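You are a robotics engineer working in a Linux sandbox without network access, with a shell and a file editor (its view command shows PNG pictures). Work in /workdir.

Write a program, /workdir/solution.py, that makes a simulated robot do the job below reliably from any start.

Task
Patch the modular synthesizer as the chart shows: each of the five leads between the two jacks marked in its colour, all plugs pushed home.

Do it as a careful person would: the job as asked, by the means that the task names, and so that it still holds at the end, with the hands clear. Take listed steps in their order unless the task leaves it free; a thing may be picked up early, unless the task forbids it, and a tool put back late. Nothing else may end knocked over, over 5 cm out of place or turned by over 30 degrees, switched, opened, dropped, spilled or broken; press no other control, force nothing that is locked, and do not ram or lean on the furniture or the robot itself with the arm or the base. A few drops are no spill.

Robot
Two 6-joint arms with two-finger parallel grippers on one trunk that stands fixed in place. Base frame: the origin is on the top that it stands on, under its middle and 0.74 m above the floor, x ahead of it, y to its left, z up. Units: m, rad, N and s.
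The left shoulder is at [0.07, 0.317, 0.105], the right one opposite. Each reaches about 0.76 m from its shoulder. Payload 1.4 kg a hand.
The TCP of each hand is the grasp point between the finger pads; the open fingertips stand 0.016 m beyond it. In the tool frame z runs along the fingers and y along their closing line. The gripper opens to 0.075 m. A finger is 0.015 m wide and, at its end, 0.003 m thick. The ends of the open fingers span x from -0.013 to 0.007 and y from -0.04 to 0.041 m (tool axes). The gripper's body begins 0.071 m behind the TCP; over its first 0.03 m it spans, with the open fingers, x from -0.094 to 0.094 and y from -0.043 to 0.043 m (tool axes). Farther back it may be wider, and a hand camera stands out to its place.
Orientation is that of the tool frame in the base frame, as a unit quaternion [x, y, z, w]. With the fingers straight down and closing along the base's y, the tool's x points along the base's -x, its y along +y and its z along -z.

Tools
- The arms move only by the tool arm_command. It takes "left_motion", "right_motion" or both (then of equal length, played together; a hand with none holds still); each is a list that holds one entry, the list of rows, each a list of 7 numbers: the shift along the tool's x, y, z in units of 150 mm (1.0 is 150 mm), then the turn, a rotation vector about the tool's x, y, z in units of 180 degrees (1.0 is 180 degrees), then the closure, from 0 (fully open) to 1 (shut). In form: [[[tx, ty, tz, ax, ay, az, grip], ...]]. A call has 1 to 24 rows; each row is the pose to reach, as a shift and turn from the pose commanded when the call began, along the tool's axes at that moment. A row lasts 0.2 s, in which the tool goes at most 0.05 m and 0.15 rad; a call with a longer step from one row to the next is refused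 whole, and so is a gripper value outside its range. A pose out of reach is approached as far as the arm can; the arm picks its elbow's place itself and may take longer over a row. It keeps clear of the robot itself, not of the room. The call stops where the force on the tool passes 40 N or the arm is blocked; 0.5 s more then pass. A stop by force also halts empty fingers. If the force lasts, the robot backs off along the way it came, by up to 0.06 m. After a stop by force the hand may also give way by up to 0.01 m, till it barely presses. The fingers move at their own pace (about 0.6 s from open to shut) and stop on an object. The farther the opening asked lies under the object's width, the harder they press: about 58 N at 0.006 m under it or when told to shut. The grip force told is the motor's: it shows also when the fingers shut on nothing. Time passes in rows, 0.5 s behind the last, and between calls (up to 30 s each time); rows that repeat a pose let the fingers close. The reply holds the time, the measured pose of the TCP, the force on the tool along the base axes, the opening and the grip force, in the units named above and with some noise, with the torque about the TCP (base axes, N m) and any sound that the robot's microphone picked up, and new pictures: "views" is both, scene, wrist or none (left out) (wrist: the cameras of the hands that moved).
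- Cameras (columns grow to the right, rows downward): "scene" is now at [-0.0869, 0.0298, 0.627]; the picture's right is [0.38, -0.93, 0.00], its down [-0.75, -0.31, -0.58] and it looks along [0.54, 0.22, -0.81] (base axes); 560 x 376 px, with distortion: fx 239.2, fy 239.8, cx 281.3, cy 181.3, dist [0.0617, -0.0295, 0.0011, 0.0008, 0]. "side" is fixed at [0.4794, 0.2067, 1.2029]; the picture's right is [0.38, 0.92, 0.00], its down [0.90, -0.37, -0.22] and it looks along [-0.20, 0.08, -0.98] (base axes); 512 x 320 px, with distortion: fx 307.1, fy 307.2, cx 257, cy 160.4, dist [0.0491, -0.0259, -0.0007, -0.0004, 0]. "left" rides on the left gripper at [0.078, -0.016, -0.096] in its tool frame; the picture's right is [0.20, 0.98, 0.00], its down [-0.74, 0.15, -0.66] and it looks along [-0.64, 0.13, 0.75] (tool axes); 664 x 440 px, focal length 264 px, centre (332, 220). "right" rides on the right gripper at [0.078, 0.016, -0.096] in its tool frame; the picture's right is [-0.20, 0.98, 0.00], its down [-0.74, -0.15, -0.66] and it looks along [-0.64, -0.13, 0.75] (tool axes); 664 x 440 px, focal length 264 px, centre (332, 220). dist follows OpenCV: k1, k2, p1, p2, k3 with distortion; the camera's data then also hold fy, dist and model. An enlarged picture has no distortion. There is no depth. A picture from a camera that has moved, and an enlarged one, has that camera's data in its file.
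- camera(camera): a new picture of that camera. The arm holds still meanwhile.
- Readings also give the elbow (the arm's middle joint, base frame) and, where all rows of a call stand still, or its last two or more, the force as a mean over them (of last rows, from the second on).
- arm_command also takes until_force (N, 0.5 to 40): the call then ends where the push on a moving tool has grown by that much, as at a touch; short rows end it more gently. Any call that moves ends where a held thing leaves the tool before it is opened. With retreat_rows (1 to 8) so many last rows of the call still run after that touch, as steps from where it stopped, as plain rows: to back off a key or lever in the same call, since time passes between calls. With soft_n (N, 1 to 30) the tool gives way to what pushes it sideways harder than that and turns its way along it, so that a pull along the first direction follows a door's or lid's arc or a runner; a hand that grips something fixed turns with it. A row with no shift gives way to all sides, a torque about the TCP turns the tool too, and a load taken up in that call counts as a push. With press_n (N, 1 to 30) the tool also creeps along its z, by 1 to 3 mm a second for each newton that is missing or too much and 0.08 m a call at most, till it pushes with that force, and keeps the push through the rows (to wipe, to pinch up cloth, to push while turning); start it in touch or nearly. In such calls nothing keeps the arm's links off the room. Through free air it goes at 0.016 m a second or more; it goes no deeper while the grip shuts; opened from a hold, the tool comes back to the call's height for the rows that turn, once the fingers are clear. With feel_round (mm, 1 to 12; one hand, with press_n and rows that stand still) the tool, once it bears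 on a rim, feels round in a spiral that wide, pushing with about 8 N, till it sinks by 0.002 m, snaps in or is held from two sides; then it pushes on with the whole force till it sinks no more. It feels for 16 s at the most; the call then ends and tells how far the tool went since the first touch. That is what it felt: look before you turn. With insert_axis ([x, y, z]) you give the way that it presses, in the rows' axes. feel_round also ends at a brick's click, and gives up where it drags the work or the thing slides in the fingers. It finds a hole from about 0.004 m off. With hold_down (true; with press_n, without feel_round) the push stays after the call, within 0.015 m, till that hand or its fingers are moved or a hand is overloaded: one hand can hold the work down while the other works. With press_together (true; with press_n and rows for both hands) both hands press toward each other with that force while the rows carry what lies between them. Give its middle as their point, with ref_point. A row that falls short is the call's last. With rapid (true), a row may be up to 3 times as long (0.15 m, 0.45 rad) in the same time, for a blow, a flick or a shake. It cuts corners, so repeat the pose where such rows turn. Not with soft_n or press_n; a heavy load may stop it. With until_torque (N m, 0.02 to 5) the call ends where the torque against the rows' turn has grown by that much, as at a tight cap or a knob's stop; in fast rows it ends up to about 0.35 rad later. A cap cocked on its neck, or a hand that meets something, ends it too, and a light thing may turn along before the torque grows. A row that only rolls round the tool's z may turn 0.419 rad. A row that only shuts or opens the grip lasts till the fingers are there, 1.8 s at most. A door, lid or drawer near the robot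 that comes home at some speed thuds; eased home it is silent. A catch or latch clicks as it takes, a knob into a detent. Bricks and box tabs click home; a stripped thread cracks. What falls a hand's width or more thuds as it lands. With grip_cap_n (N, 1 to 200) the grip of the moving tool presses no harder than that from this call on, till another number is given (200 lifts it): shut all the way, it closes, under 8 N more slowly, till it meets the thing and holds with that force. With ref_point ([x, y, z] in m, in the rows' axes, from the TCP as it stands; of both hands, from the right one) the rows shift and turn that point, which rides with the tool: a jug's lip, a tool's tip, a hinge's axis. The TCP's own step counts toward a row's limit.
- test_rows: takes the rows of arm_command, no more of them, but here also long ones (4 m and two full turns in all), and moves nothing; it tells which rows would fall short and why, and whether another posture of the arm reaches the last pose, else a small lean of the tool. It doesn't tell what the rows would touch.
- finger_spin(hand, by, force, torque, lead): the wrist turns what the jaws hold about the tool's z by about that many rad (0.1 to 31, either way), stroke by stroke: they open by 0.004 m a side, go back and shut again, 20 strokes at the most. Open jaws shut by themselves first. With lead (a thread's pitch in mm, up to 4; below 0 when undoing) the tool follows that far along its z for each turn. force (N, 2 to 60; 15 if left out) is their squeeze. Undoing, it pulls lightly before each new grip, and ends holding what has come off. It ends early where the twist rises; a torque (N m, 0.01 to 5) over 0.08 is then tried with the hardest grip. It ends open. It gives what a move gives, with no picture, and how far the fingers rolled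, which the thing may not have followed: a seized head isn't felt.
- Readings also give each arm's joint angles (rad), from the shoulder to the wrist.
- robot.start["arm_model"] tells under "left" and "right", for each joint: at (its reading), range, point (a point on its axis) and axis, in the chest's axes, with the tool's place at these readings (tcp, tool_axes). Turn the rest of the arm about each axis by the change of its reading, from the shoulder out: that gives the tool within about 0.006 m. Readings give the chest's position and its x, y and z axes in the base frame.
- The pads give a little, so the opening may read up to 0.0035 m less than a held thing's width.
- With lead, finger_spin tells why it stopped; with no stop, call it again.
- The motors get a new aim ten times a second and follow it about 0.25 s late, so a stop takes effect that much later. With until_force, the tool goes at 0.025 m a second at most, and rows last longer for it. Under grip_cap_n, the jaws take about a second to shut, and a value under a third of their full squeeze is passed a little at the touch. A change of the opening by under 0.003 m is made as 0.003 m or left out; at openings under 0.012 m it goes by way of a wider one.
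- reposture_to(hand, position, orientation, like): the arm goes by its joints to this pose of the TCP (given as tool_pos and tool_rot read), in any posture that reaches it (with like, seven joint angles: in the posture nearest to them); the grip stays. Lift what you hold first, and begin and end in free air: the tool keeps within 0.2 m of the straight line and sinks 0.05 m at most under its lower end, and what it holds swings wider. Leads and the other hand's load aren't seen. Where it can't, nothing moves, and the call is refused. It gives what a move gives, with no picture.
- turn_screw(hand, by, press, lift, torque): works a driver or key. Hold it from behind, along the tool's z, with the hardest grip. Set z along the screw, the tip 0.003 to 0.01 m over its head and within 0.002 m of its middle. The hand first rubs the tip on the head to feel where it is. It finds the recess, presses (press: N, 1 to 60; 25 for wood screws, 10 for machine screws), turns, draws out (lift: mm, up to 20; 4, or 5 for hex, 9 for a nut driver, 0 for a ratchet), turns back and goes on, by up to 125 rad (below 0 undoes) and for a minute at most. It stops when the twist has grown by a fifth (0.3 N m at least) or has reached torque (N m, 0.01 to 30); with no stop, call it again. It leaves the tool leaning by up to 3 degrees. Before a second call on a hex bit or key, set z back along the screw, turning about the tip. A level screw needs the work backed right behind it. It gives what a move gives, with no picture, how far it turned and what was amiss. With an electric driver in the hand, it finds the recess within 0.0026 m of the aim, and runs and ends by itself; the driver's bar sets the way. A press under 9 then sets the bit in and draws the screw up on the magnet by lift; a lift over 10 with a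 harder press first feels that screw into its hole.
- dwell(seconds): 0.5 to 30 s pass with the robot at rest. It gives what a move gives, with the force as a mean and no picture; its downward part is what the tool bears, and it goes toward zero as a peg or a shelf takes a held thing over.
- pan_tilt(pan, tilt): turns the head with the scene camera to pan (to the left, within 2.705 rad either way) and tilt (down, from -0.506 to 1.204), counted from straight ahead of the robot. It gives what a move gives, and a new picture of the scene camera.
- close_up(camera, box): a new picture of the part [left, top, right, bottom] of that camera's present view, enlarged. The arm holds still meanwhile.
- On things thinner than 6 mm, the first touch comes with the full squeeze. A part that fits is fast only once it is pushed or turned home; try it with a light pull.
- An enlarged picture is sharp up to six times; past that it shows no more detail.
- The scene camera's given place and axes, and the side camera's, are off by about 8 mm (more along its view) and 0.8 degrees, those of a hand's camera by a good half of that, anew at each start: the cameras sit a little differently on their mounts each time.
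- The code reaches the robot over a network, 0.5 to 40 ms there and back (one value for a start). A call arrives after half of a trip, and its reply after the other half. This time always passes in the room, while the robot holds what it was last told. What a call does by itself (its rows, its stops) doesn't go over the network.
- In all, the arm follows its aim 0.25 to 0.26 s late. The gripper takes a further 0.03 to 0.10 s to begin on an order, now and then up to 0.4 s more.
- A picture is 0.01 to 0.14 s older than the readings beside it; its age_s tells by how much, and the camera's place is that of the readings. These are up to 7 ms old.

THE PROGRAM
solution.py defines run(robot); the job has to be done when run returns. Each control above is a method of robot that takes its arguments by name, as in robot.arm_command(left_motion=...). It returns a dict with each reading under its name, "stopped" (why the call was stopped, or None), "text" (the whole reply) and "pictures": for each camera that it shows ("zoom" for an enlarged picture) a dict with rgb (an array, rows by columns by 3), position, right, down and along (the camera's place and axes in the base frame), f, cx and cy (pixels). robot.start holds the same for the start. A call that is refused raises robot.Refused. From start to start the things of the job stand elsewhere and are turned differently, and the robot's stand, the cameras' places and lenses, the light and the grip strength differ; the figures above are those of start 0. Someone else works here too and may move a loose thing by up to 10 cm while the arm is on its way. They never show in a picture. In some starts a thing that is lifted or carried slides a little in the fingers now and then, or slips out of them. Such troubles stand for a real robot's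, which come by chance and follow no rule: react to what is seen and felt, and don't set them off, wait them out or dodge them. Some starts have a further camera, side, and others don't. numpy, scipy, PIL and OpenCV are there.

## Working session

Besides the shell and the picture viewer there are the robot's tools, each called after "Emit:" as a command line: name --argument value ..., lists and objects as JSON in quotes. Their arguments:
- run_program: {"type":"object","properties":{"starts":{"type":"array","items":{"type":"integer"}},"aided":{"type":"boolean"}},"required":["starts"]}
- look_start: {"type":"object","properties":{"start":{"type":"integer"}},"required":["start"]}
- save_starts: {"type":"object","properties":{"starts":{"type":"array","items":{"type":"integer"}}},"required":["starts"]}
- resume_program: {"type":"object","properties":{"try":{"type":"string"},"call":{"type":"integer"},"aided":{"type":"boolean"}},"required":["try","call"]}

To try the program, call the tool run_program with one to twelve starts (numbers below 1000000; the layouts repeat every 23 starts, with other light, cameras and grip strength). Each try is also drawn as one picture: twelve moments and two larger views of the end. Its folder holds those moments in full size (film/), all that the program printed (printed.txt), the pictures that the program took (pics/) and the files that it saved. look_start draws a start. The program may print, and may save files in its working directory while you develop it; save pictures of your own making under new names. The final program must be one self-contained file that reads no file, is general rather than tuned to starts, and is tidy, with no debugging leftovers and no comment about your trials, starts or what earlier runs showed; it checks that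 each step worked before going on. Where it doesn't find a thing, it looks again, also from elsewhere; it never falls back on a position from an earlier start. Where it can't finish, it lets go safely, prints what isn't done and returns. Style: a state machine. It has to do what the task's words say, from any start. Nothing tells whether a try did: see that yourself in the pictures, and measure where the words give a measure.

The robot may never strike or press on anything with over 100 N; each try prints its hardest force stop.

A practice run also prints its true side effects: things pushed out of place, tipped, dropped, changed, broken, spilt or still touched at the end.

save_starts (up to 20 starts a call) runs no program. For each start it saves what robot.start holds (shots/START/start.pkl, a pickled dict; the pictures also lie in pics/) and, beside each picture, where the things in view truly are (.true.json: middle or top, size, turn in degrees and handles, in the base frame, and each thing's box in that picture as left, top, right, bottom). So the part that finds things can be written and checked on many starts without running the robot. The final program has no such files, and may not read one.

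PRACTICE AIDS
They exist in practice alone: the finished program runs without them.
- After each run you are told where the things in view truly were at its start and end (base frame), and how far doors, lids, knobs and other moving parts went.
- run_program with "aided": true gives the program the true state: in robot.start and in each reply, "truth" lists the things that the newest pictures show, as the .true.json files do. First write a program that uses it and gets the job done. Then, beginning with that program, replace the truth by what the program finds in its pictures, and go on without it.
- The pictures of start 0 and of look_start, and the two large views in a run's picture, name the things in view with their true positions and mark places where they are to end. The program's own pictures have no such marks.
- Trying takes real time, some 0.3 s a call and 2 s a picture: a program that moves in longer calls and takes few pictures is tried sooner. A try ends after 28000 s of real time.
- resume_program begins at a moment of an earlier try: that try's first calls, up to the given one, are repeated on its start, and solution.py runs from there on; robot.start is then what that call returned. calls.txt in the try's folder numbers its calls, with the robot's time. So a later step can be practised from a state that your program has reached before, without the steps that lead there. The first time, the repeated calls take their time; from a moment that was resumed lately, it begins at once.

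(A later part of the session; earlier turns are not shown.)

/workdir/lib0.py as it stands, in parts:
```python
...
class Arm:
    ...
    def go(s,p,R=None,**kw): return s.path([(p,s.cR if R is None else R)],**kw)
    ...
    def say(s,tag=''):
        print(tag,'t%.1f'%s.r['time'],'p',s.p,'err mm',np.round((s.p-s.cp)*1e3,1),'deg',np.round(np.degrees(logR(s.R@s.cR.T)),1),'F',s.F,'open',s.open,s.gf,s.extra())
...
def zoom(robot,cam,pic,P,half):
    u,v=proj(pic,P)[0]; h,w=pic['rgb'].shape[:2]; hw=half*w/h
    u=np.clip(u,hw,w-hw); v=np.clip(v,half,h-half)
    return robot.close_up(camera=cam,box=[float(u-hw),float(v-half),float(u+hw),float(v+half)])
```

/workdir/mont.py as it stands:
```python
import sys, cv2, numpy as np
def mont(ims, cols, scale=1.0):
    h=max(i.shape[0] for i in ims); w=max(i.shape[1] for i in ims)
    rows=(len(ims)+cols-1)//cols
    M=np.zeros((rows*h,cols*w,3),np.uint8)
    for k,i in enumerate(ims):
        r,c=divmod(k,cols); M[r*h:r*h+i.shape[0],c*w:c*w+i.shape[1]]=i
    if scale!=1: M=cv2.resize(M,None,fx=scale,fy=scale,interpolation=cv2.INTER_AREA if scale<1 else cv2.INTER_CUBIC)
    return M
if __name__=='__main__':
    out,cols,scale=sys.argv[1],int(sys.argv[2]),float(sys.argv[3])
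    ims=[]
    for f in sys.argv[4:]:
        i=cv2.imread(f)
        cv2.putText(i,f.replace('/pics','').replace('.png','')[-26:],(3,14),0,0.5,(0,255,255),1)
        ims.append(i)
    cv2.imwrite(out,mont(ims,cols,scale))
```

Emit:
run_program --starts '[2]' --aided true

```text
start 2: the program ran to its end; ended at 29 s after 25 calls; force stops 0; side effects: none; picture: runs/005_start2/film.png
truly, at the start (base frame, m): red patch lead middle [0.288, 0.696, 0.003]; red patch plug middle [0.3, 0.571, 0.007], turned 178.0 degrees; red patch plug middle [0.26, 0.574, 0.007], turned 178.0 degrees; yellow patch lead middle [0.201, -0.286, 0.003]; yellow patch plug middle [0.252, -0.172, 0.007], turned -31.0 degrees; yellow patch plug middle [0.286, -0.194, 0.007], turned -32.0 degrees; green patch lead middle [0.481, 0.741, 0.003]; green patch plug middle [0.455, 0.617, 0.007], turned 152.0 degrees; green patch plug middle [0.421, 0.637, 0.007], turned 151.0 degrees; blue patch lead middle [0.34, -0.217, 0.003]; blue patch plug middle [0.324, -0.094, 0.007], turned 0.0 degrees; blue patch plug middle [0.364, -0.095, 0.007], turned 0.0 degrees; purple patch lead middle [0.469, -0.289, 0.003]; purple patch plug middle [0.416, -0.175, 0.007], turned 18.0 degrees; purple patch plug middle [0.455, -0.165, 0.007], turned 17.0 degrees; modular synthesizer middle [0.239, 0.204, 0.04], turned -91.0 degrees
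truly, at the end (base frame, m): red patch lead middle [0.288, 0.696, 0.003]; red patch plug middle [0.3, 0.571, 0.007], turned 178.0 degrees; red patch plug middle [0.26, 0.574, 0.007], turned 178.0 degrees; yellow patch lead middle [0.201, -0.286, 0.003]; yellow patch plug middle [0.252, -0.172, 0.007], turned -31.0 degrees; yellow patch plug middle [0.286, -0.194, 0.007], turned -32.0 degrees; green patch lead middle [0.481, 0.741, 0.003]; green patch plug middle [0.455, 0.617, 0.007], turned 152.0 degrees; green patch plug middle [0.421, 0.637, 0.007], turned 151.0 degrees; blue patch lead middle [0.34, -0.217, 0.003]; blue patch plug middle [0.324, -0.094, 0.007], turned 0.0 degrees; blue patch plug middle [0.364, -0.095, 0.007], turned 0.0 degrees; purple patch lead middle [0.469, -0.289, 0.003]; purple patch plug middle [0.416, -0.175, 0.007], turned 18.0 degrees; purple patch plug middle [0.455, -0.165, 0.007], turned 17.0 degrees; modular synthesizer middle [0.239, 0.204, 0.04], turned -91.0 degrees
{'name': 'modular synthesizer', 'centre': [0.239, 0.204, 0.04], 'size': [0.334, 0.19, 0.08], 'yaw': -91.0, 'tilt': 0, 'foot_top_z': [0.0, 0.08]}
away t1.9 p [0.1008 0.5587 0.14  ] err mm [ 0.8 -1.3  0. ] deg [-0.1 -0.1 -0.1] F [ 0.7 -3.3 -1.5] open 0.0751 0.0 []
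look t6.9 p [ 0.2389 -0.0955  0.1599] err mm [-0.1  0.5 -0.1] deg [ 0.1  0.  -0.5] F [1.5 1.6 1.9] open 0.0751 0.1 []
look t8.9 p [ 0.2409 -0.0666  0.0912] err mm [ 1.9 -0.6  1.2] deg [ 0.1 -0.  -0.3] F [-0.6  0.1  1.2] open 0.0751 0.1 []
 t14.7 p [0.1991 0.4994 0.1677] err mm [-0.9 -0.6 -2.3] deg [-0.4  0.2  0.1] F [-0.7 -1.7 -0.8] open 0.0751 0.0 []
look t17.2 p [0.238  0.205  0.1703] err mm [-1.   1.   0.3] deg [ 0.  -0.2 -0.1] F [0.  2.3 1. ] open 0.0751 0.1 []
look t21.0 p [0.2403 0.2035 0.1674] err mm [ 1.3 -0.5 -2.6] deg [ 0.2 -0.3 -0.2] F [1.2 0.  0.4] open 0.0751 0.0 []
look t28.6 p [0.2406 0.2032 0.1696] err mm [ 1.6 -0.8 -0.4] deg [ 0.1 -0.2  0.3] F [ 2.5 -1.1  1.2] open 0.0751 0.1 []
```

```bash
cd /workdir; ls runs/005_start2/pics/*.png | xargs -n1 basename | tr '\n' ' '; python3 mont.py v/a.png 3 1 $(ls runs/005_start2/pics/*.png | grep -v 000_ | head -12)
```

```text
000_left.png 000_right.png 000_scene.png 000_side.png 002_zoom.png 003_zoom.png 004_zoom.png 005_zoom.png 009_right.png 010_zoom.png 013_right.png 014_zoom.png 019_left.png 020_zoom.png 023_left.png 024_zoom.png 028_left.png 029_zoom.png 
```

View /workdir/v/a.png

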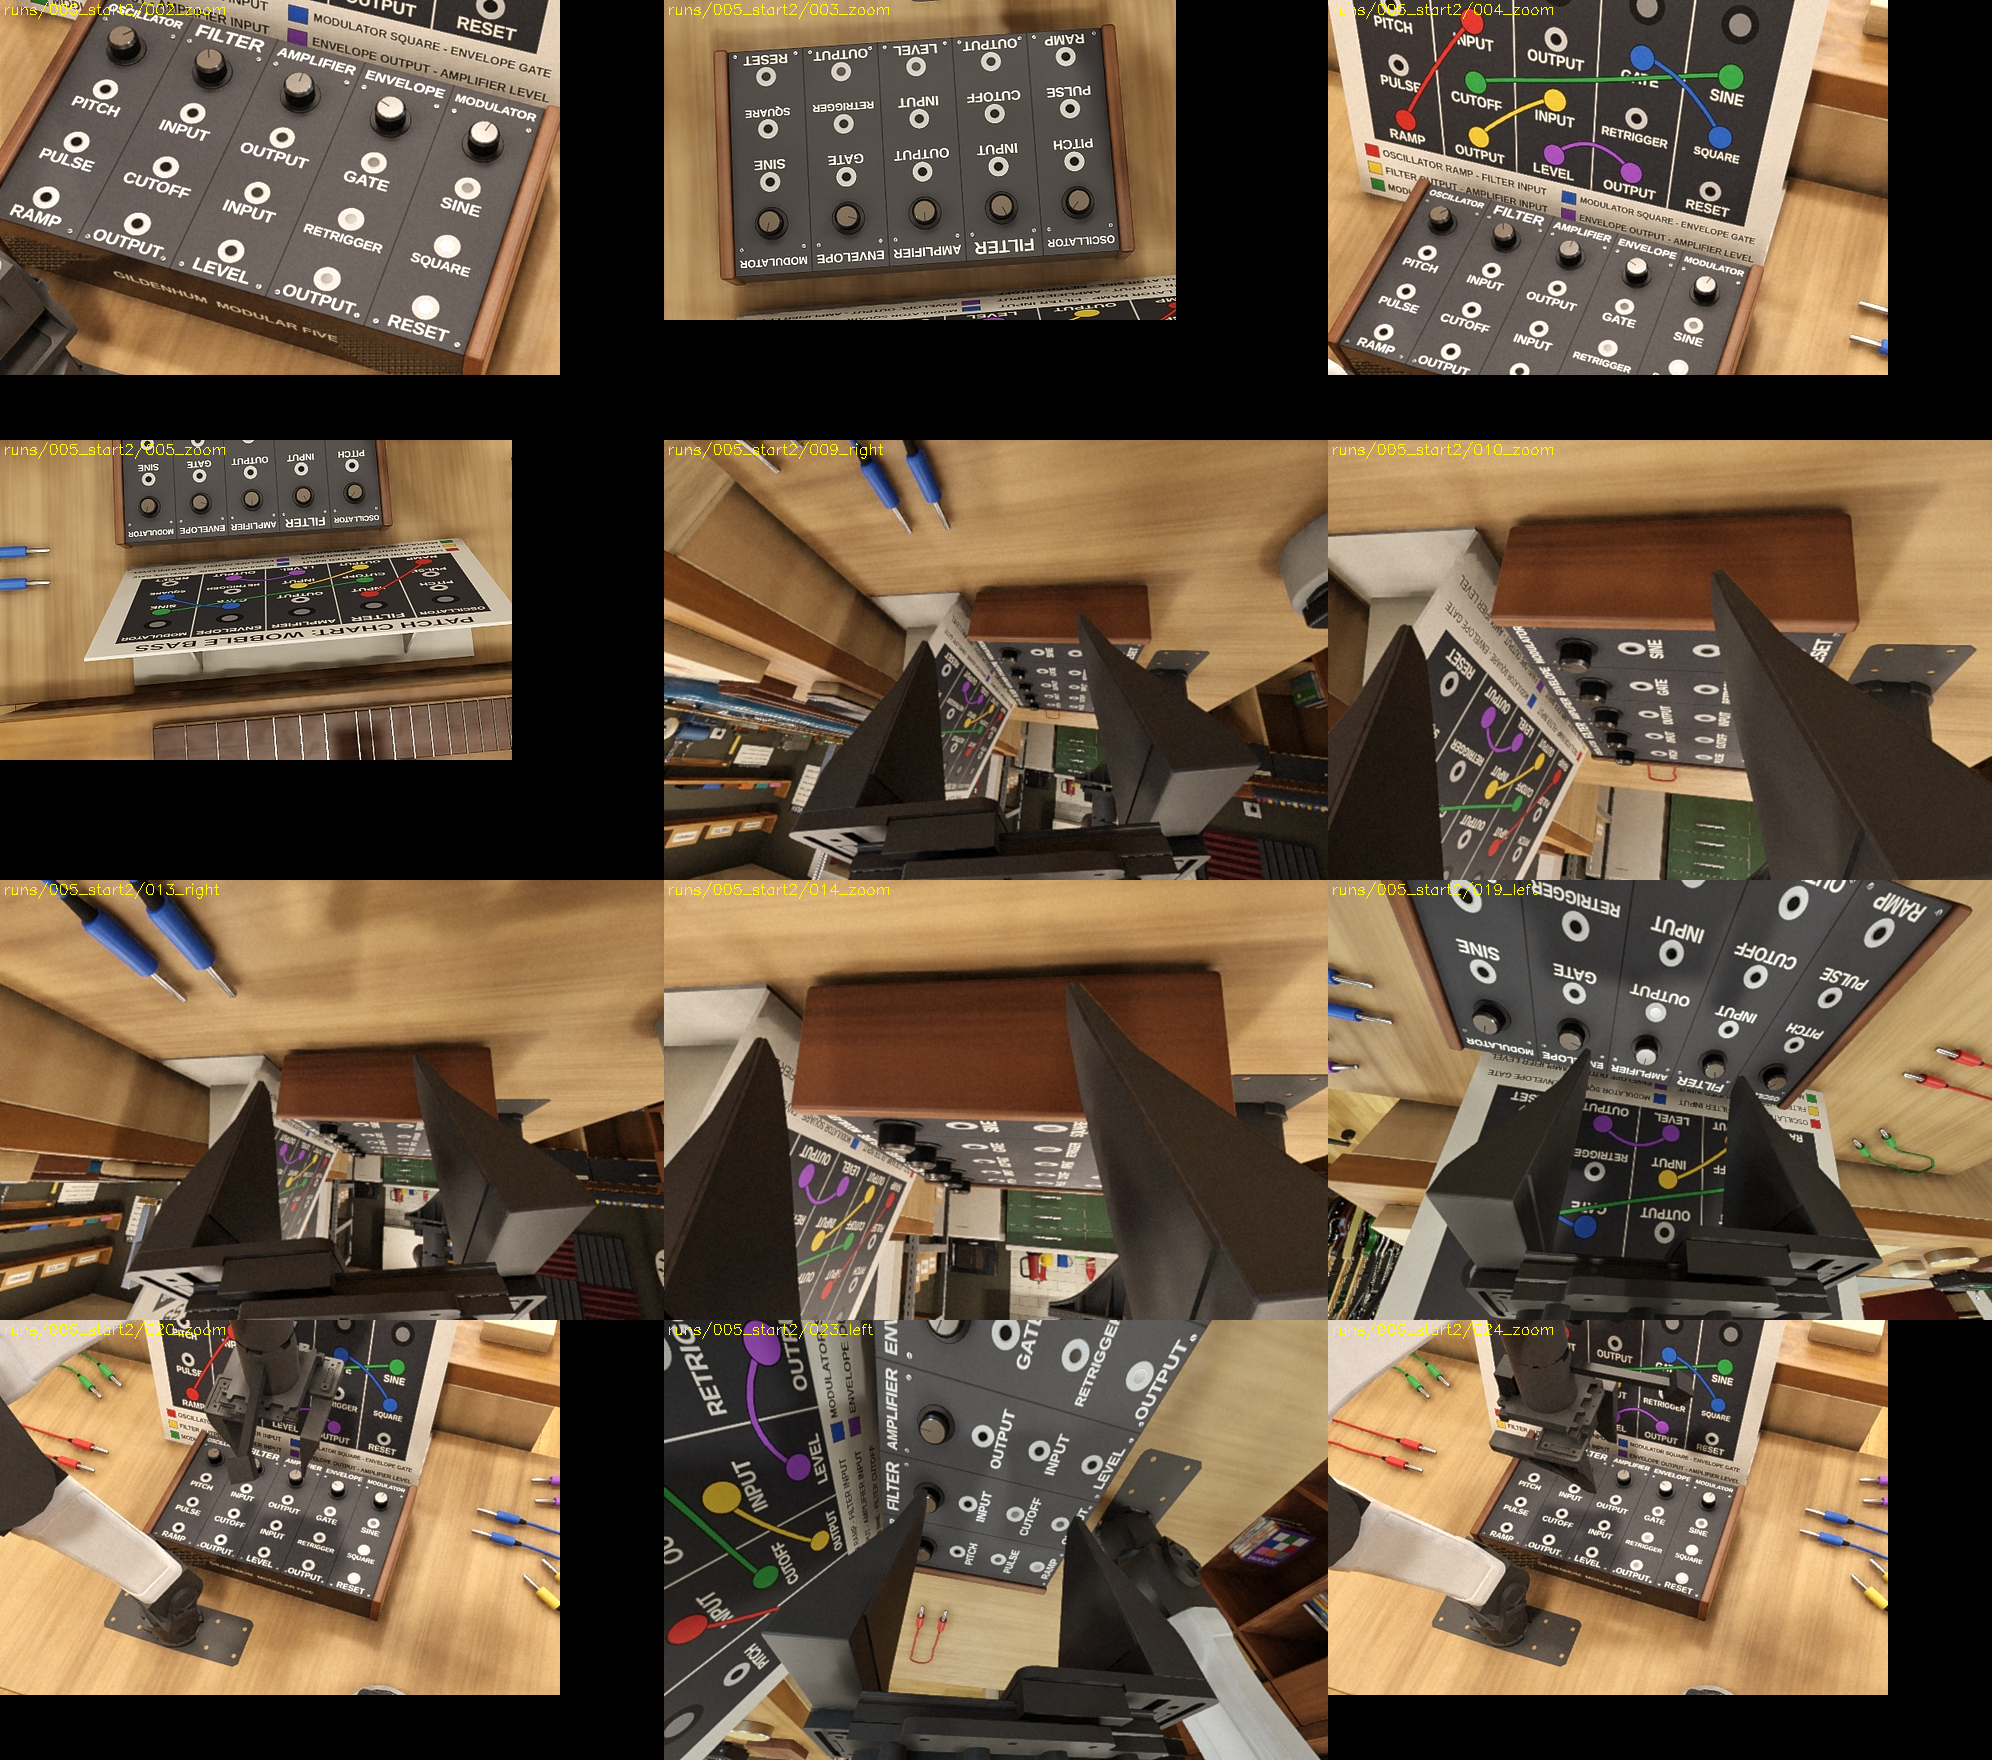

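```bash
cd /workdir; cat > util.py <<'E'
import json,cv2,numpy as np
np.set_printoptions(precision=4,suppress=True,linewidth=170)
def load(f):
    f=f.replace('.png','')
    p=json.load(open(f+'.json'))
    p={k:(np.array(v,float) if isinstance(v,list) else v) for k,v in p.items()}
    p['rgb']=cv2.imread(f+'.png')[:,:,::-1].copy(); return p
def ray(p,u,v):
    d=p['along']+p['right']*(u-p['cx'])/p['f']+p['down']*(v-p['cy'])/p['f']; return d/np.linalg.norm(d)
def onz(p,u,v,z):
    d=ray(p,u,v); return p['position']+d*(z-p['position'][2])/d[2]
def tri(*obs):
    A=np.zeros((3,3));b=np.zeros(3)
    for p,u,v in obs:
        d=ray(p,u,v); M=np.eye(3)-np.outer(d,d); A+=M; b+=M@p['position']
    return np.linalg.solve(A,b)
def rect(p,o,ex,ey,w,h,res):
    X,Y=np.meshgrid(np.arange(w)*res,np.arange(h)*res)
    P=o+X[...,None]*ex+Y[...,None]*ey-p['position']; z=P@p['along']
    return cv2.remap(p['rgb'],(p['cx']+p['f']*(P@p['right'])/z).astype('f4'),(p['cy']+p['f']*(P@p['down'])/z).astype('f4'),cv2.INTER_CUBIC)
def save(f,rgb): cv2.imwrite(f,np.ascontiguousarray(rgb[...,::-1]) if rgb.ndim==3 else rgb)
E
python3 - <<'E'
from util import *
a=load('runs/005_start2/pics/002_zoom'); b=load('runs/005_start2/pics/003_zoom')
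A=[[(105,89),(76,141),(46,197)],[(193,113),(166,167),(138,224)],[(282,137),(257,193),(231,251)],[(373,162),(351,219),(327,279)],[(467,188),(447,246),(425,307)]]
B=[[(1074,161),(1070,109),(1066,57)],[(998,166),(995,114),(991,61)],[(922,171),(919,119),(916,66)],[(846,177),(843,124),(841,71)],[(770,182),(768,129),(766,76)]]
for c in range(5):
    print([ (tri((a,*A[c][r]),(b,B[c][r][0]-664,B[c][r][1]))*1e3).round(1) for r in range(3)])
for n,(u,v),(u2,v2) in [('cheek FR top',(559,110),(720,278)),('cheek NR',(480,360),(713,53)),('panel NR',(464,356),(727,54)),('panel FR',(548,108),(734,275)),('knob4 top',(484,133),(768,221)),('knob0',(122,37),(1079,201))]:
    print(n,tri((a,u,v),(b,u2-664,v2)))
a=load('runs/005_start2/pics/004_zoom'); b=load('runs/005_start2/pics/005_zoom')
for n,(u,v),(u2,v2) in [('RAMP',(1406,119),(423,561)),('INPUT',(1472,21),(371,594)),('CUTOFF',(1474,80),(366,580)),('OUT',(1479,137),(361,567)),('LEVEL',(1554,154),(298,572)),('OUT',(1630,173),(234,578)),('GATE',(1642,58),(231,605)),('SINE',(1731,77),(160,611)),('SQUARE',(1720,137),(165,597)),('RESET',(1710,191),(170,583)),('BR',(1764,262),(127,573))]:
    print(n,tri((a,u-1328,v),(b,u2,v2-440)))
b=load('runs/005_start2/pics/003_zoom')
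save('v/a.png',rect(b,np.array([0.36,0.39,0.06]),np.array([0,-1,0]),np.array([-1,0,0]),760,480,0.0005))
E
```

```text
[array([256.1, 328.5,  73.6]), array([212.9, 329.4,  73.5]), array([169. , 330.2,  72.8])]
[array([255.2, 266.6,  73.2]), array([212. , 267.8,  72.1]), array([167.6, 268.1,  72.8])]
[array([254.3, 205. ,  73.3]), array([210.9, 205.9,  71.8]), array([166.7, 206.4,  72.6])]
[array([254. , 143.5,  72.2]), array([210.1, 143.7,  71.9]), array([165.8, 144.6,  72.1])]
[array([253.1,  81.6,  71.5]), array([209.3,  82.1,  71.3]), array([165.1,  83. ,  72.1])]
cheek FR top [0.3271 0.0393 0.0736]
cheek NR [0.1418 0.0416 0.0722]
panel NR [0.1429 0.0519 0.0688]
panel FR [0.3261 0.0484 0.0733]
knob4 top [0.2864 0.0805 0.0855]
knob0 [0.2905 0.3283 0.0854]
RAMP [0.379  0.3983 0.0953]
INPUT [0.4139 0.3262 0.1853]
CUTOFF [0.3969 0.3265 0.1413]
OUT [0.38   0.3257 0.093 ]
LEVEL [0.3799 0.2517 0.0938]
OUT [0.3804 0.1777 0.0922]
GATE [0.4132 0.1771 0.1855]
SINE [0.4131 0.1022 0.1858]
SQUARE [0.3973 0.1024 0.1393]
RESET [0.3802 0.103  0.0932]
BR [0.3616 0.0427 0.0384]
```

View /workdir/v/a.png

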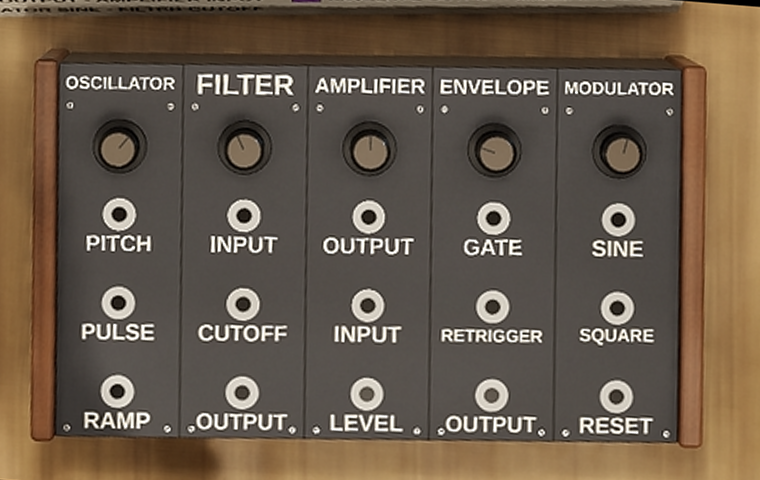

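```bash
cd /workdir; python3 - <<'E'
from util import *
a=load('runs/003_start0/pics/004_zoom')
d=np.array([np.cos(np.radians(119)),np.sin(np.radians(119)),0]); n=np.array([-d[1],d[0],0])
c=np.array([0.455,-0.129,0.007])
im=rect(a,c-0.06*d+0.03*n,d,-n,1200,500,0.0001)
for k in range(0,1200,50): cv2.line(im,(k,0),(k,20 if k%100 else 40),(255,255,255),1)
for k in range(0,500,50): cv2.line(im,(0,k),(20,k),(255,255,255),1)
save('v/a.png',im)
E
cat > exp/e3.py <<'E'
def things(r,name): return [t for t in r['truth'] if t['name']==name]
def toolR(zdir,xdir):
    z=np.array(zdir,float); z/=np.linalg.norm(z); x=np.array(xdir,float); x-=z*(x@z); x/=np.linalg.norm(x); return np.c_[x,np.cross(z,x),z]
def run(robot):
    L=Arm(robot,'left')
    sd=robot.start['pictures']['side']
    sy=things(robot.start,'modular synthesizer')[0]; c=np.array(sy['centre'])
    pl=things(robot.start,'red patch plug')[1]; a=np.radians(pl['yaw']+90); d=np.array([np.cos(a),np.sin(a),0])
    g=np.array(pl['centre'])-0.013*d
    t=np.radians(10)
    R=toolR(d*np.sin(t)+[0,0,-np.cos(t)],d)
    def look():
        r=robot.camera(camera='left'); pic=r['pictures']['left']; zoom(robot,'left',pic,L.p+L.R@[0.01,0,0.02],90); r=zoom(robot,'side',sd,L.p,50)
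        print('   ',[(x['centre'],x['yaw'],x['tilt']) for x in things(r,'red patch plug')])
    L.go(g+[0,0,0.06],R,grip=0.55); L.say('over'); look()
    L.go(g+[0,0,0.025],R); L.say('near')
    L.go(g+[0,0,-0.005],R,until_force=4,v=0.003); L.say('touch'); look()
    L.go(L.p+[0,0,0.001],R); L.say('up')
    L.go(L.cp,grip=1.0,hold=3); L.say('shut'); look()
    L.go(L.cp+[0,0,0.08]); L.say('lift'); look()
    L.go(L.cp+[0,-0.1,0.0]); L.say('moved'); look()
E
cat lib0.py exp/e3.py > solution.py; cat > tl.sh <<'E'
#!/bin/bash
# latest run dir
ls -d runs/* | tail -1
E
chmod +x tl.sh
```

```text
(no output)
```

View /workdir/v/a.png

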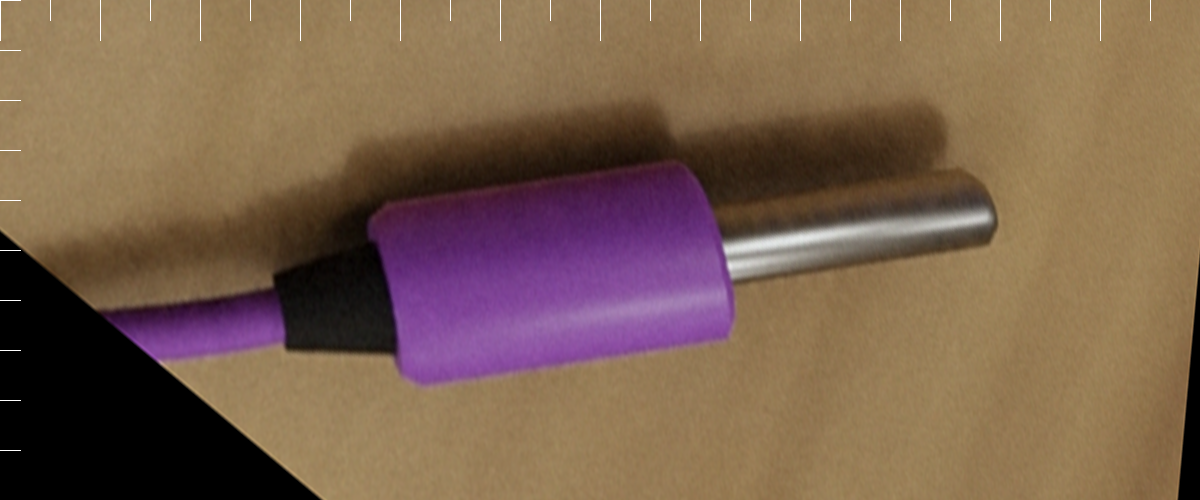

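Emit:
run_program --starts '[2]' --aided true

```text
start 2: the program ran to its end; ended at 11 s after 22 calls; force stops 0; side effects: none; picture: runs/006_start2/film.png
truly, at the start (base frame, m): red patch lead middle [0.288, 0.696, 0.003]; red patch plug middle [0.3, 0.571, 0.007], turned 178.0 degrees; red patch plug middle [0.26, 0.574, 0.007], turned 178.0 degrees; yellow patch lead middle [0.201, -0.286, 0.003]; yellow patch plug middle [0.252, -0.172, 0.007], turned -31.0 degrees; yellow patch plug middle [0.286, -0.194, 0.007], turned -32.0 degrees; green patch lead middle [0.481, 0.741, 0.003]; green patch plug middle [0.455, 0.617, 0.007], turned 152.0 degrees; green patch plug middle [0.421, 0.637, 0.007], turned 151.0 degrees; blue patch lead middle [0.34, -0.217, 0.003]; blue patch plug middle [0.324, -0.094, 0.007], turned 0.0 degrees; blue patch plug middle [0.364, -0.095, 0.007], turned 0.0 degrees; purple patch lead middle [0.469, -0.289, 0.003]; purple patch plug middle [0.416, -0.175, 0.007], turned 18.0 degrees; purple patch plug middle [0.455, -0.165, 0.007], turned 17.0 degrees; modular synthesizer middle [0.239, 0.204, 0.04], turned -91.0 degrees
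truly, at the end (base frame, m): red patch lead middle [0.289, 0.696, 0.003]; red patch plug middle [0.3, 0.571, 0.007], turned 178.0 degrees; red patch plug middle [0.261, 0.574, 0.007], turned 176.0 degrees; yellow patch lead middle [0.201, -0.286, 0.003]; yellow patch plug middle [0.252, -0.172, 0.007], turned -31.0 degrees; yellow patch plug middle [0.286, -0.194, 0.007], turned -32.0 degrees; green patch lead middle [0.481, 0.741, 0.003]; green patch plug middle [0.455, 0.617, 0.007], turned 152.0 degrees; green patch plug middle [0.421, 0.637, 0.007], turned 151.0 degrees; blue patch lead middle [0.34, -0.217, 0.003]; blue patch plug middle [0.324, -0.094, 0.007], turned 0.0 degrees; blue patch plug middle [0.364, -0.095, 0.007], turned 0.0 degrees; purple patch lead middle [0.469, -0.289, 0.003]; purple patch plug middle [0.416, -0.175, 0.007], turned 18.0 degrees; purple patch plug middle [0.455, -0.165, 0.007], turned 17.0 degrees; patch chart middle [0.426, 0.25, 0.144], turned -90.0 degrees
over t3.8 p [0.2605 0.587  0.0683] err mm [0.  0.  1.3] deg [ 0.2  0.  -0.4] F [-0.9 -3.4 -0.5] open 0.0333 0.0 []
    [([0.3, 0.571, 0.007], 178.0, 90), ([0.26, 0.574, 0.007], 178.0, 90)]
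near t4.8 p [0.2617 0.5881 0.033 ] err mm [1.2 1.1 1. ] deg [ 0.3 -0.  -0.4] F [0.2 1.2 1. ] open 0.0333 0.0 []
touch t5.9 p [0.261  0.5881 0.032 ] err mm [0. 0. 0.] deg [0. 0. 0.] F [ 0.2 -0.5  1.4] open 0.0333 0.1 ["stopped in row 3 (left hand): the force on the tool changed by as much as was asked; the commanded pose now lies on the row's line, as far along as the tool got"]
    [([0.3, 0.571, 0.007], 178.0, 90), ([0.26, 0.574, 0.007], 178.0, 90)]
up t6.9 p [0.2625 0.587  0.0323] err mm [ 1.5 -1.1 -0.7] deg [-0.1 -0.3 -0. ] F [ 2.6  4.3 -0.1] open 0.0333 0.1 []
shut t8.4 p [0.2625 0.588  0.0356] err mm [ 1.5 -0.1  2.6] deg [ 0.  -0.4  0.2] F [0.8 3.2 1.1] open 0.0 36.8 []
    [([0.3, 0.571, 0.007], 178.0, 90), ([0.261, 0.574, 0.007], 176.0, 90)]
lift t9.7 p [0.261  0.5866 0.1027] err mm [0. 0. 0.] deg [0. 0. 0.] F [1.7 3.7 1. ] open 0.0 37.0 ['left hand out of reach, approached as far as the arm can: row 3 (row 3: joint 4 at its end (1 is at the shoulder); short by 0.007 m and 0.0 rad)']
    [([0.3, 0.571, 0.007], 178.0, 90), ([0.261, 0.574, 0.007], 176.0, 90)]
moved t11.2 p [0.2597 0.4883 0.104 ] err mm [-1.3  1.7  1.3] deg [0.3 0.1 0.1] F [2.1 4.8 0.4] open 0.0 37.0 []
    [([0.3, 0.571, 0.007], 178.0, 90), ([0.261, 0.574, 0.007], 176.0, 90)]
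```

```bash
cd /workdir; d=$(./tl.sh); python3 mont.py v/a.png 3 0.8 $(ls $d/pics/*.png | grep -v 000_ | sed -n '1,9p')
```

```text
(no output)
```

View /workdir/v/a.png

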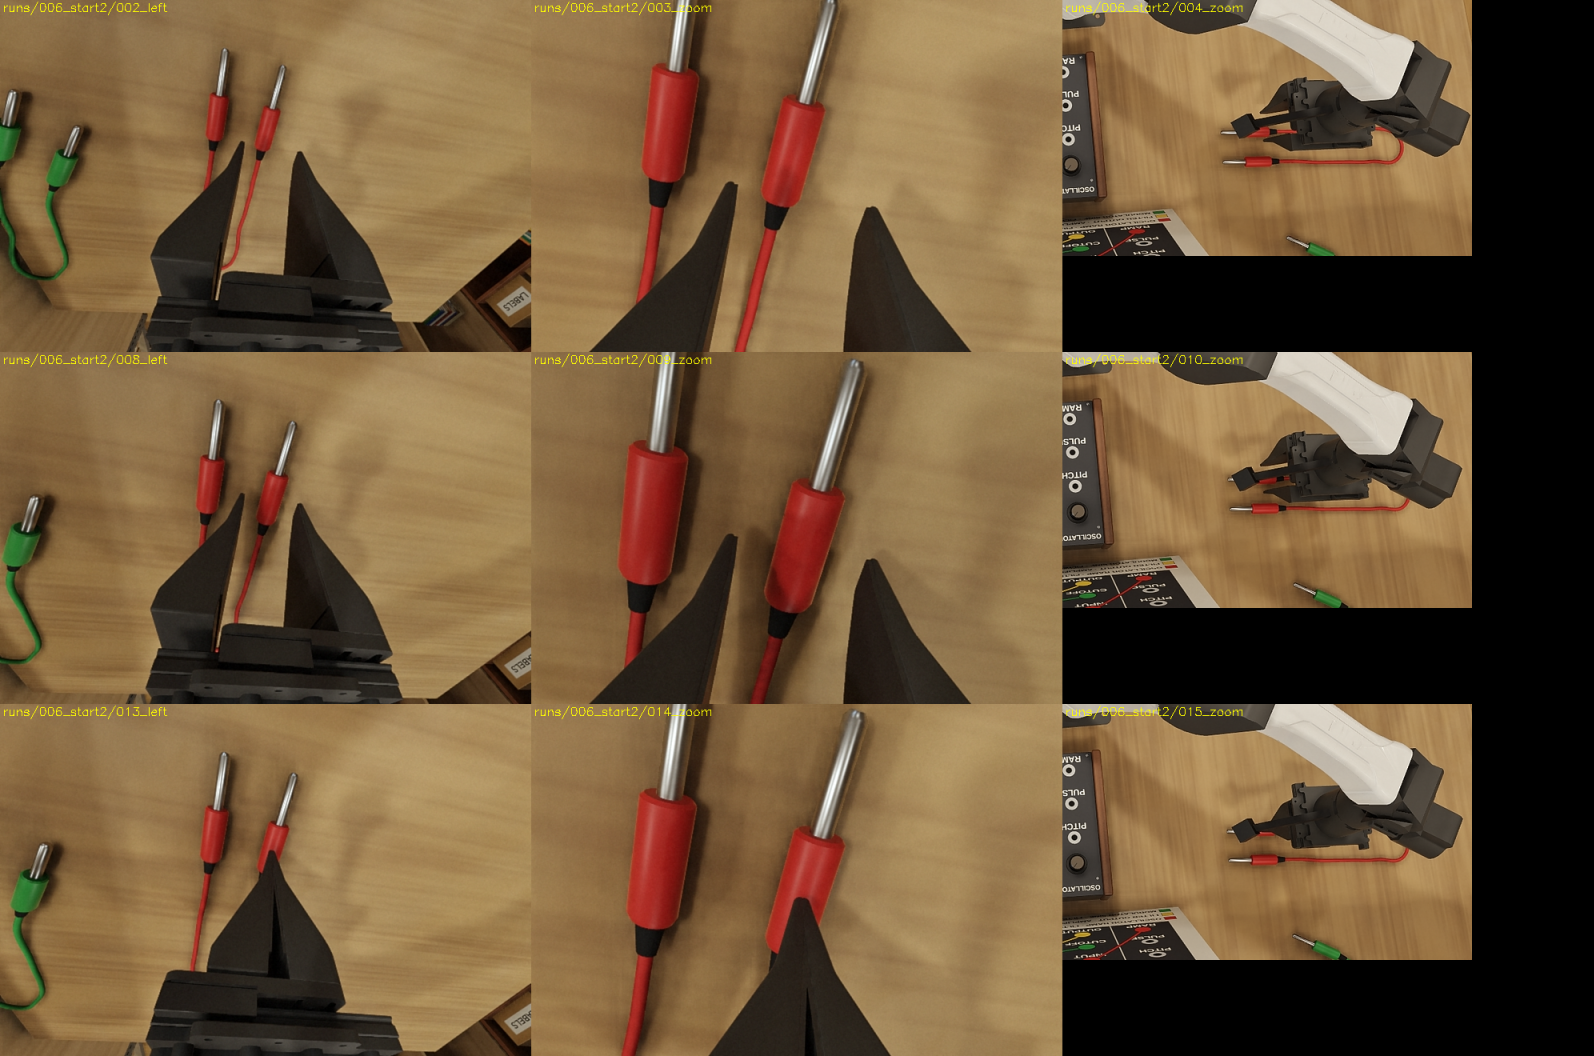

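```bash
cd /workdir; cat >> lib0.py <<'E'
def things(r,name): return [t for t in r['truth'] if t['name']==name]
def toolR(zdir,xdir):
    z=np.array(zdir,float); z/=np.linalg.norm(z); x=np.array(xdir,float); x-=z*(x@z); x/=np.linalg.norm(x); return np.c_[x,np.cross(z,x),z]
E
cat > exp/e3.py <<'E'
def run(robot):
    L=Arm(robot,'left')
    sd=robot.start['pictures']['side']; sc=robot.start['pictures']['scene']
    sy=things(robot.start,'modular synthesizer')[0]; c=np.array(sy['centre'])
    pl=things(robot.start,'red patch plug')[1]; a=np.radians(pl['yaw']+90); d=np.array([np.cos(a),np.sin(a),0])
    g=np.array(pl['centre'])-0.012*d
    t=np.radians(10)
    R=toolR(d*np.sin(t)+[0,0,-np.cos(t)],d)
    def look():
        r=robot.camera(camera='left'); r=zoom(robot,'side',sd,L.p,50)
        print('   ',[(x['centre'],x['yaw'],x['tilt']) for x in things(r,'red patch plug')+things(r,'modular synthesizer')])
    L.go(g+[0,0,0.06],R,grip=0.55); L.say('over')
    L.go(g+[0,0,0.025],R); L.say('near')
    for k in range(12):
        L.go(L.cp-[0,0,0.003],R); L.say('down')
        if L.p[2]-L.cp[2]>0.005: break
    look()
    L.go(L.cp+[0,0,0.003],R); L.say('up')
    L.go(L.cp,grip=1.0,hold=3,grip_cap_n=8); L.say('shut'); look()
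    L.go(L.cp+[0,0,0.07]); L.say('lift'); look()
    t=np.radians(-35); d=np.array([0,-1,0]); R=toolR(d*np.sin(t)+[0,0,-np.cos(t)],d)
    wall=c[1]+0.167
    L.go([0.24,wall+0.06,0.09],R); L.say('tilt'); look()
    L.go([0.24,wall+0.045,0.07],R); L.say('low')
    for k in range(5):
        L.go(L.cp+[0,-0.01,0.004],R,v=0.005); L.say('push'); 
        if k%2==0: look()
    R=toolR([0,0,-1],d)
    L.go(L.cp,R); L.say('turn'); look()
    L.go(L.cp+[0,0.03,0],R); L.say('back'); look()
E
cat lib0.py exp/e3.py > solution.py
```

```text
(no output)
```

Emit:
run_program --starts '[2]' --aided true

```text
start 2: the program ran to its end; ended at 27 s after 38 calls; force stops 0; side effects: ms red lead b is still touched; ms red lead is still touched; picture: runs/007_start2/film.png
truly, at the start (base frame, m): red patch lead middle [0.288, 0.696, 0.003]; red patch plug middle [0.3, 0.571, 0.007], turned 178.0 degrees; red patch plug middle [0.26, 0.574, 0.007], turned 178.0 degrees; yellow patch lead middle [0.201, -0.286, 0.003]; yellow patch plug middle [0.252, -0.172, 0.007], turned -31.0 degrees; yellow patch plug middle [0.286, -0.194, 0.007], turned -32.0 degrees; green patch lead middle [0.481, 0.741, 0.003]; green patch plug middle [0.455, 0.617, 0.007], turned 152.0 degrees; green patch plug middle [0.421, 0.637, 0.007], turned 151.0 degrees; blue patch lead middle [0.34, -0.217, 0.003]; blue patch plug middle [0.324, -0.094, 0.007], turned 0.0 degrees; blue patch plug middle [0.364, -0.095, 0.007], turned 0.0 degrees; purple patch lead middle [0.469, -0.289, 0.003]; purple patch plug middle [0.416, -0.175, 0.007], turned 18.0 degrees; purple patch plug middle [0.455, -0.165, 0.007], turned 17.0 degrees; modular synthesizer middle [0.239, 0.204,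 0.04], turned -91.0 degrees
truly, at the end (base frame, m): red patch lead middle [0.222, 0.499, 0.055]; red patch plug middle [0.36, 0.524, 0.007], turned -91.0 degrees; red patch plug middle [0.24, 0.402, 0.06], turned 92.0 degrees; yellow patch lead middle [0.201, -0.286, 0.003]; yellow patch plug middle [0.252, -0.172, 0.007], turned -31.0 degrees; yellow patch plug middle [0.286, -0.194, 0.007], turned -32.0 degrees; green patch lead middle [0.481, 0.741, 0.003]; green patch plug middle [0.455, 0.617, 0.007], turned 152.0 degrees; green patch plug middle [0.421, 0.637, 0.007], turned 151.0 degrees; blue patch lead middle [0.34, -0.217, 0.003]; blue patch plug middle [0.324, -0.094, 0.007], turned 0.0 degrees; blue patch plug middle [0.364, -0.095, 0.007], turned 0.0 degrees; purple patch lead middle [0.469, -0.289, 0.003]; purple patch plug middle [0.416, -0.175, 0.007], turned 18.0 degrees; purple patch plug middle [0.455, -0.165, 0.007], turned 17.0 degrees; modular synthesizer middle [0.239, 0.204, 0.04], turned -91.0 degrees
 0.587  0.0211] err mm [0.5 1.  4.1] deg [ 0.3 -0.1 -0.2] F [-1.  -0.9  2.5] open 0.0333 0.1 []
down t9.1 p [0.2607 0.5875 0.0208] err mm [0.3 1.5 6.8] deg [ 0.4 -0.2 -0. ] F [1.1 0.7 4. ] open 0.0333 0.0 []
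    [([0.3, 0.571, 0.007], 178.0, 90), ([0.26, 0.574, 0.007], 178.0, 90)]
up t9.9 p [0.2609 0.587  0.0212] err mm [0.5 1.  4.2] deg [ 0.3 -0.2 -0.2] F [-0.3  0.2  1.9] open 0.0333 0.0 []
shut t12.7 p [0.2623 0.587  0.0211] err mm [1.9 1.  4.1] deg [ 0.2 -0.5  0.1] F [0.6 0.2 1.8] open 0.0129 11.6 []
    [([0.3, 0.571, 0.007], 176.0, 90), ([0.263, 0.574, 0.007], -16.0, 90)]
lift t13.9 p [0.2611 0.585  0.0841] err mm [ 0.7 -1.  -2.9] deg [-0.3 -0.1  0.2] F [ 1.6  3.8 -0.2] open 0.0129 11.0 []
    [([0.303, 0.571, 0.007], 176.0, 90), ([0.262, 0.573, 0.069], -119.0, 91)]
tilt t16.4 p [0.2404 0.43   0.0887] err mm [ 0.4 -1.  -1.3] deg [-0.5 -0.1 -0.1] F [-0.3  2.6 -2. ] open 0.0129 11.4 []
    [([0.356, 0.528, 0.007], -117.0, 88), ([0.24, 0.429, 0.072], 90.0, 46), ([0.239, 0.204, 0.04], -91.0, 0)]
low t17.2 p [0.2394 0.4149 0.069 ] err mm [-0.6 -1.1 -1. ] deg [-0.5 -0.1 -0.1] F [2.1 2.1 1.1] open 0.0129 11.2 []
push t18.3 p [0.2394 0.4045 0.0715] err mm [-0.6 -1.5 -2.5] deg [-0.6  0.2 -0. ] F [-1.   0.6 -0.9] open 0.0129 10.9 []
    [([0.356, 0.526, 0.007], -107.0, 90), ([0.24, 0.404, 0.056], 90.0, 46), ([0.239, 0.204, 0.04], -91.0, 0)]
push t19.5 p [0.2393 0.3984 0.0756] err mm [-0.7  2.4 -2.4] deg [0.3 0.2 0.2] F [ 0.4  1.7 -1.1] open 0.0129 11.1 []
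push t20.7 p [0.239  0.3926 0.0815] err mm [-1.   6.6 -0.5] deg [1.8 0.1 0.5] F [ 0.5  2.7 -0.9] open 0.0129 11.3 []
    [([0.357, 0.525, 0.007], -101.0, 90), ([0.24, 0.395, 0.065], 91.0, 37), ([0.239, 0.204, 0.04], -91.0, 0)]
push t22.4 p [0.239  0.3833 0.0874] err mm [-1.   7.3  1.4] deg [2.5 0.2 0.5] F [-1.   2.6 -0.9] open 0.0133 8.9 []
push t23.6 p [0.2389 0.3731 0.0915] err mm [-1.1  7.1  1.5] deg [2.4 0.3 0.4] F [-0.5  1.8 -0.6] open 0.0133 9.6 []
    [([0.358, 0.522, 0.008], -103.0, 82), ([0.24, 0.382, 0.072], 91.0, 14), ([0.239, 0.204, 0.04], -91.0, 0)]
turn t25.6 p [0.2426 0.3745 0.0884] err mm [ 2.6  8.5 -1.6] deg [ 2.7 -0.4  0.2] F [-0.2  0.4 -1.1] open 0.0133 9.4 []
    [([0.358, 0.524, 0.007], -87.0, 90), ([0.243, 0.382, 0.061], 92.0, 12), ([0.239, 0.204, 0.04], -91.0, 0)]
back t26.4 p [0.2403 0.3974 0.0875] err mm [ 0.3  1.4 -2.5] deg [ 0.7 -0.1 -0.2] F [-2.1 -2.2 -1.7] open 0.0133 10.0 []
    [([0.36, 0.524, 0.007], -91.0, 90), ([0.24, 0.402, 0.06], 92.0, 14), ([0.239, 0.204, 0.04], -91.0, 0)]
```

```bash
cd /workdir; d=$(./tl.sh); head -12 $d/printed.txt; python3 mont.py v/a.png 4 0.7 $(ls $d/pics/*.png | grep -v 000_ | sed -n '3,8p;11,12p;15,18p')
```

```text
over t3.8 p [0.2605 0.5857 0.0682] err mm [ 0.1 -0.3  1.2] deg [ 0.2  0.  -0.2] F [ 0.9 -0.1  0.7] open 0.0333 0.0 []
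near t4.7 p [0.2613 0.5877 0.0333] err mm [0.9 1.7 1.3] deg [ 0.3 -0.1 -0.2] F [ 0.2 -0.7  0.8] open 0.0333 0.0 []
down t5.4 p [0.2614 0.5874 0.0316] err mm [1.  1.4 2.6] deg [ 0.3 -0.1 -0.2] F [-0.1  0.9  0.8] open 0.0333 0.0 []
down t6.2 p [0.2613 0.5872 0.0291] err mm [0.9 1.2 3.1] deg [ 0.5 -0.1 -0.2] F [-0.1 -0.3  1.1] open 0.0333 0.0 []
down t6.9 p [0.2613 0.5867 0.0251] err mm [0.9 0.7 2.1] deg [ 0.3 -0.1 -0.2] F [ 0.8  0.6 -0.5] open 0.0333 0.0 []
down t7.7 p [0.2604 0.5869 0.0223] err mm [-0.   0.9  2.3] deg [ 0.4 -0.2 -0. ] F [-1.  -1.4  1.4] open 0.0333 0.0 []
down t8.4 p [0.2609 0.587  0.0211] err mm [0.5 1.  4.1] deg [ 0.3 -0.1 -0.2] F [-1.  -0.9  2.5] open 0.0333 0.1 []
down t9.1 p [0.2607 0.5875 0.0208] err mm [0.3 1.5 6.8] deg [ 0.4 -0.2 -0. ] F [1.1 0.7 4. ] open 0.0333 0.0 []
    [([0.3, 0.571, 0.007], 178.0, 90), ([0.26, 0.574, 0.007], 178.0, 90)]
up t9.9 p [0.2609 0.587  0.0212] err mm [0.5 1.  4.2] deg [ 0.3 -0.2 -0.2] F [-0.3  0.2  1.9] open 0.0333 0.0 []
shut t12.7 p [0.2623 0.587  0.0211] err mm [1.9 1.  4.1] deg [ 0.2 -0.5  0.1] F [0.6 0.2 1.8] open 0.0129 11.6 []
    [([0.3, 0.571, 0.007], 176.0, 90), ([0.263, 0.574, 0.007], -16.0, 90)]
```

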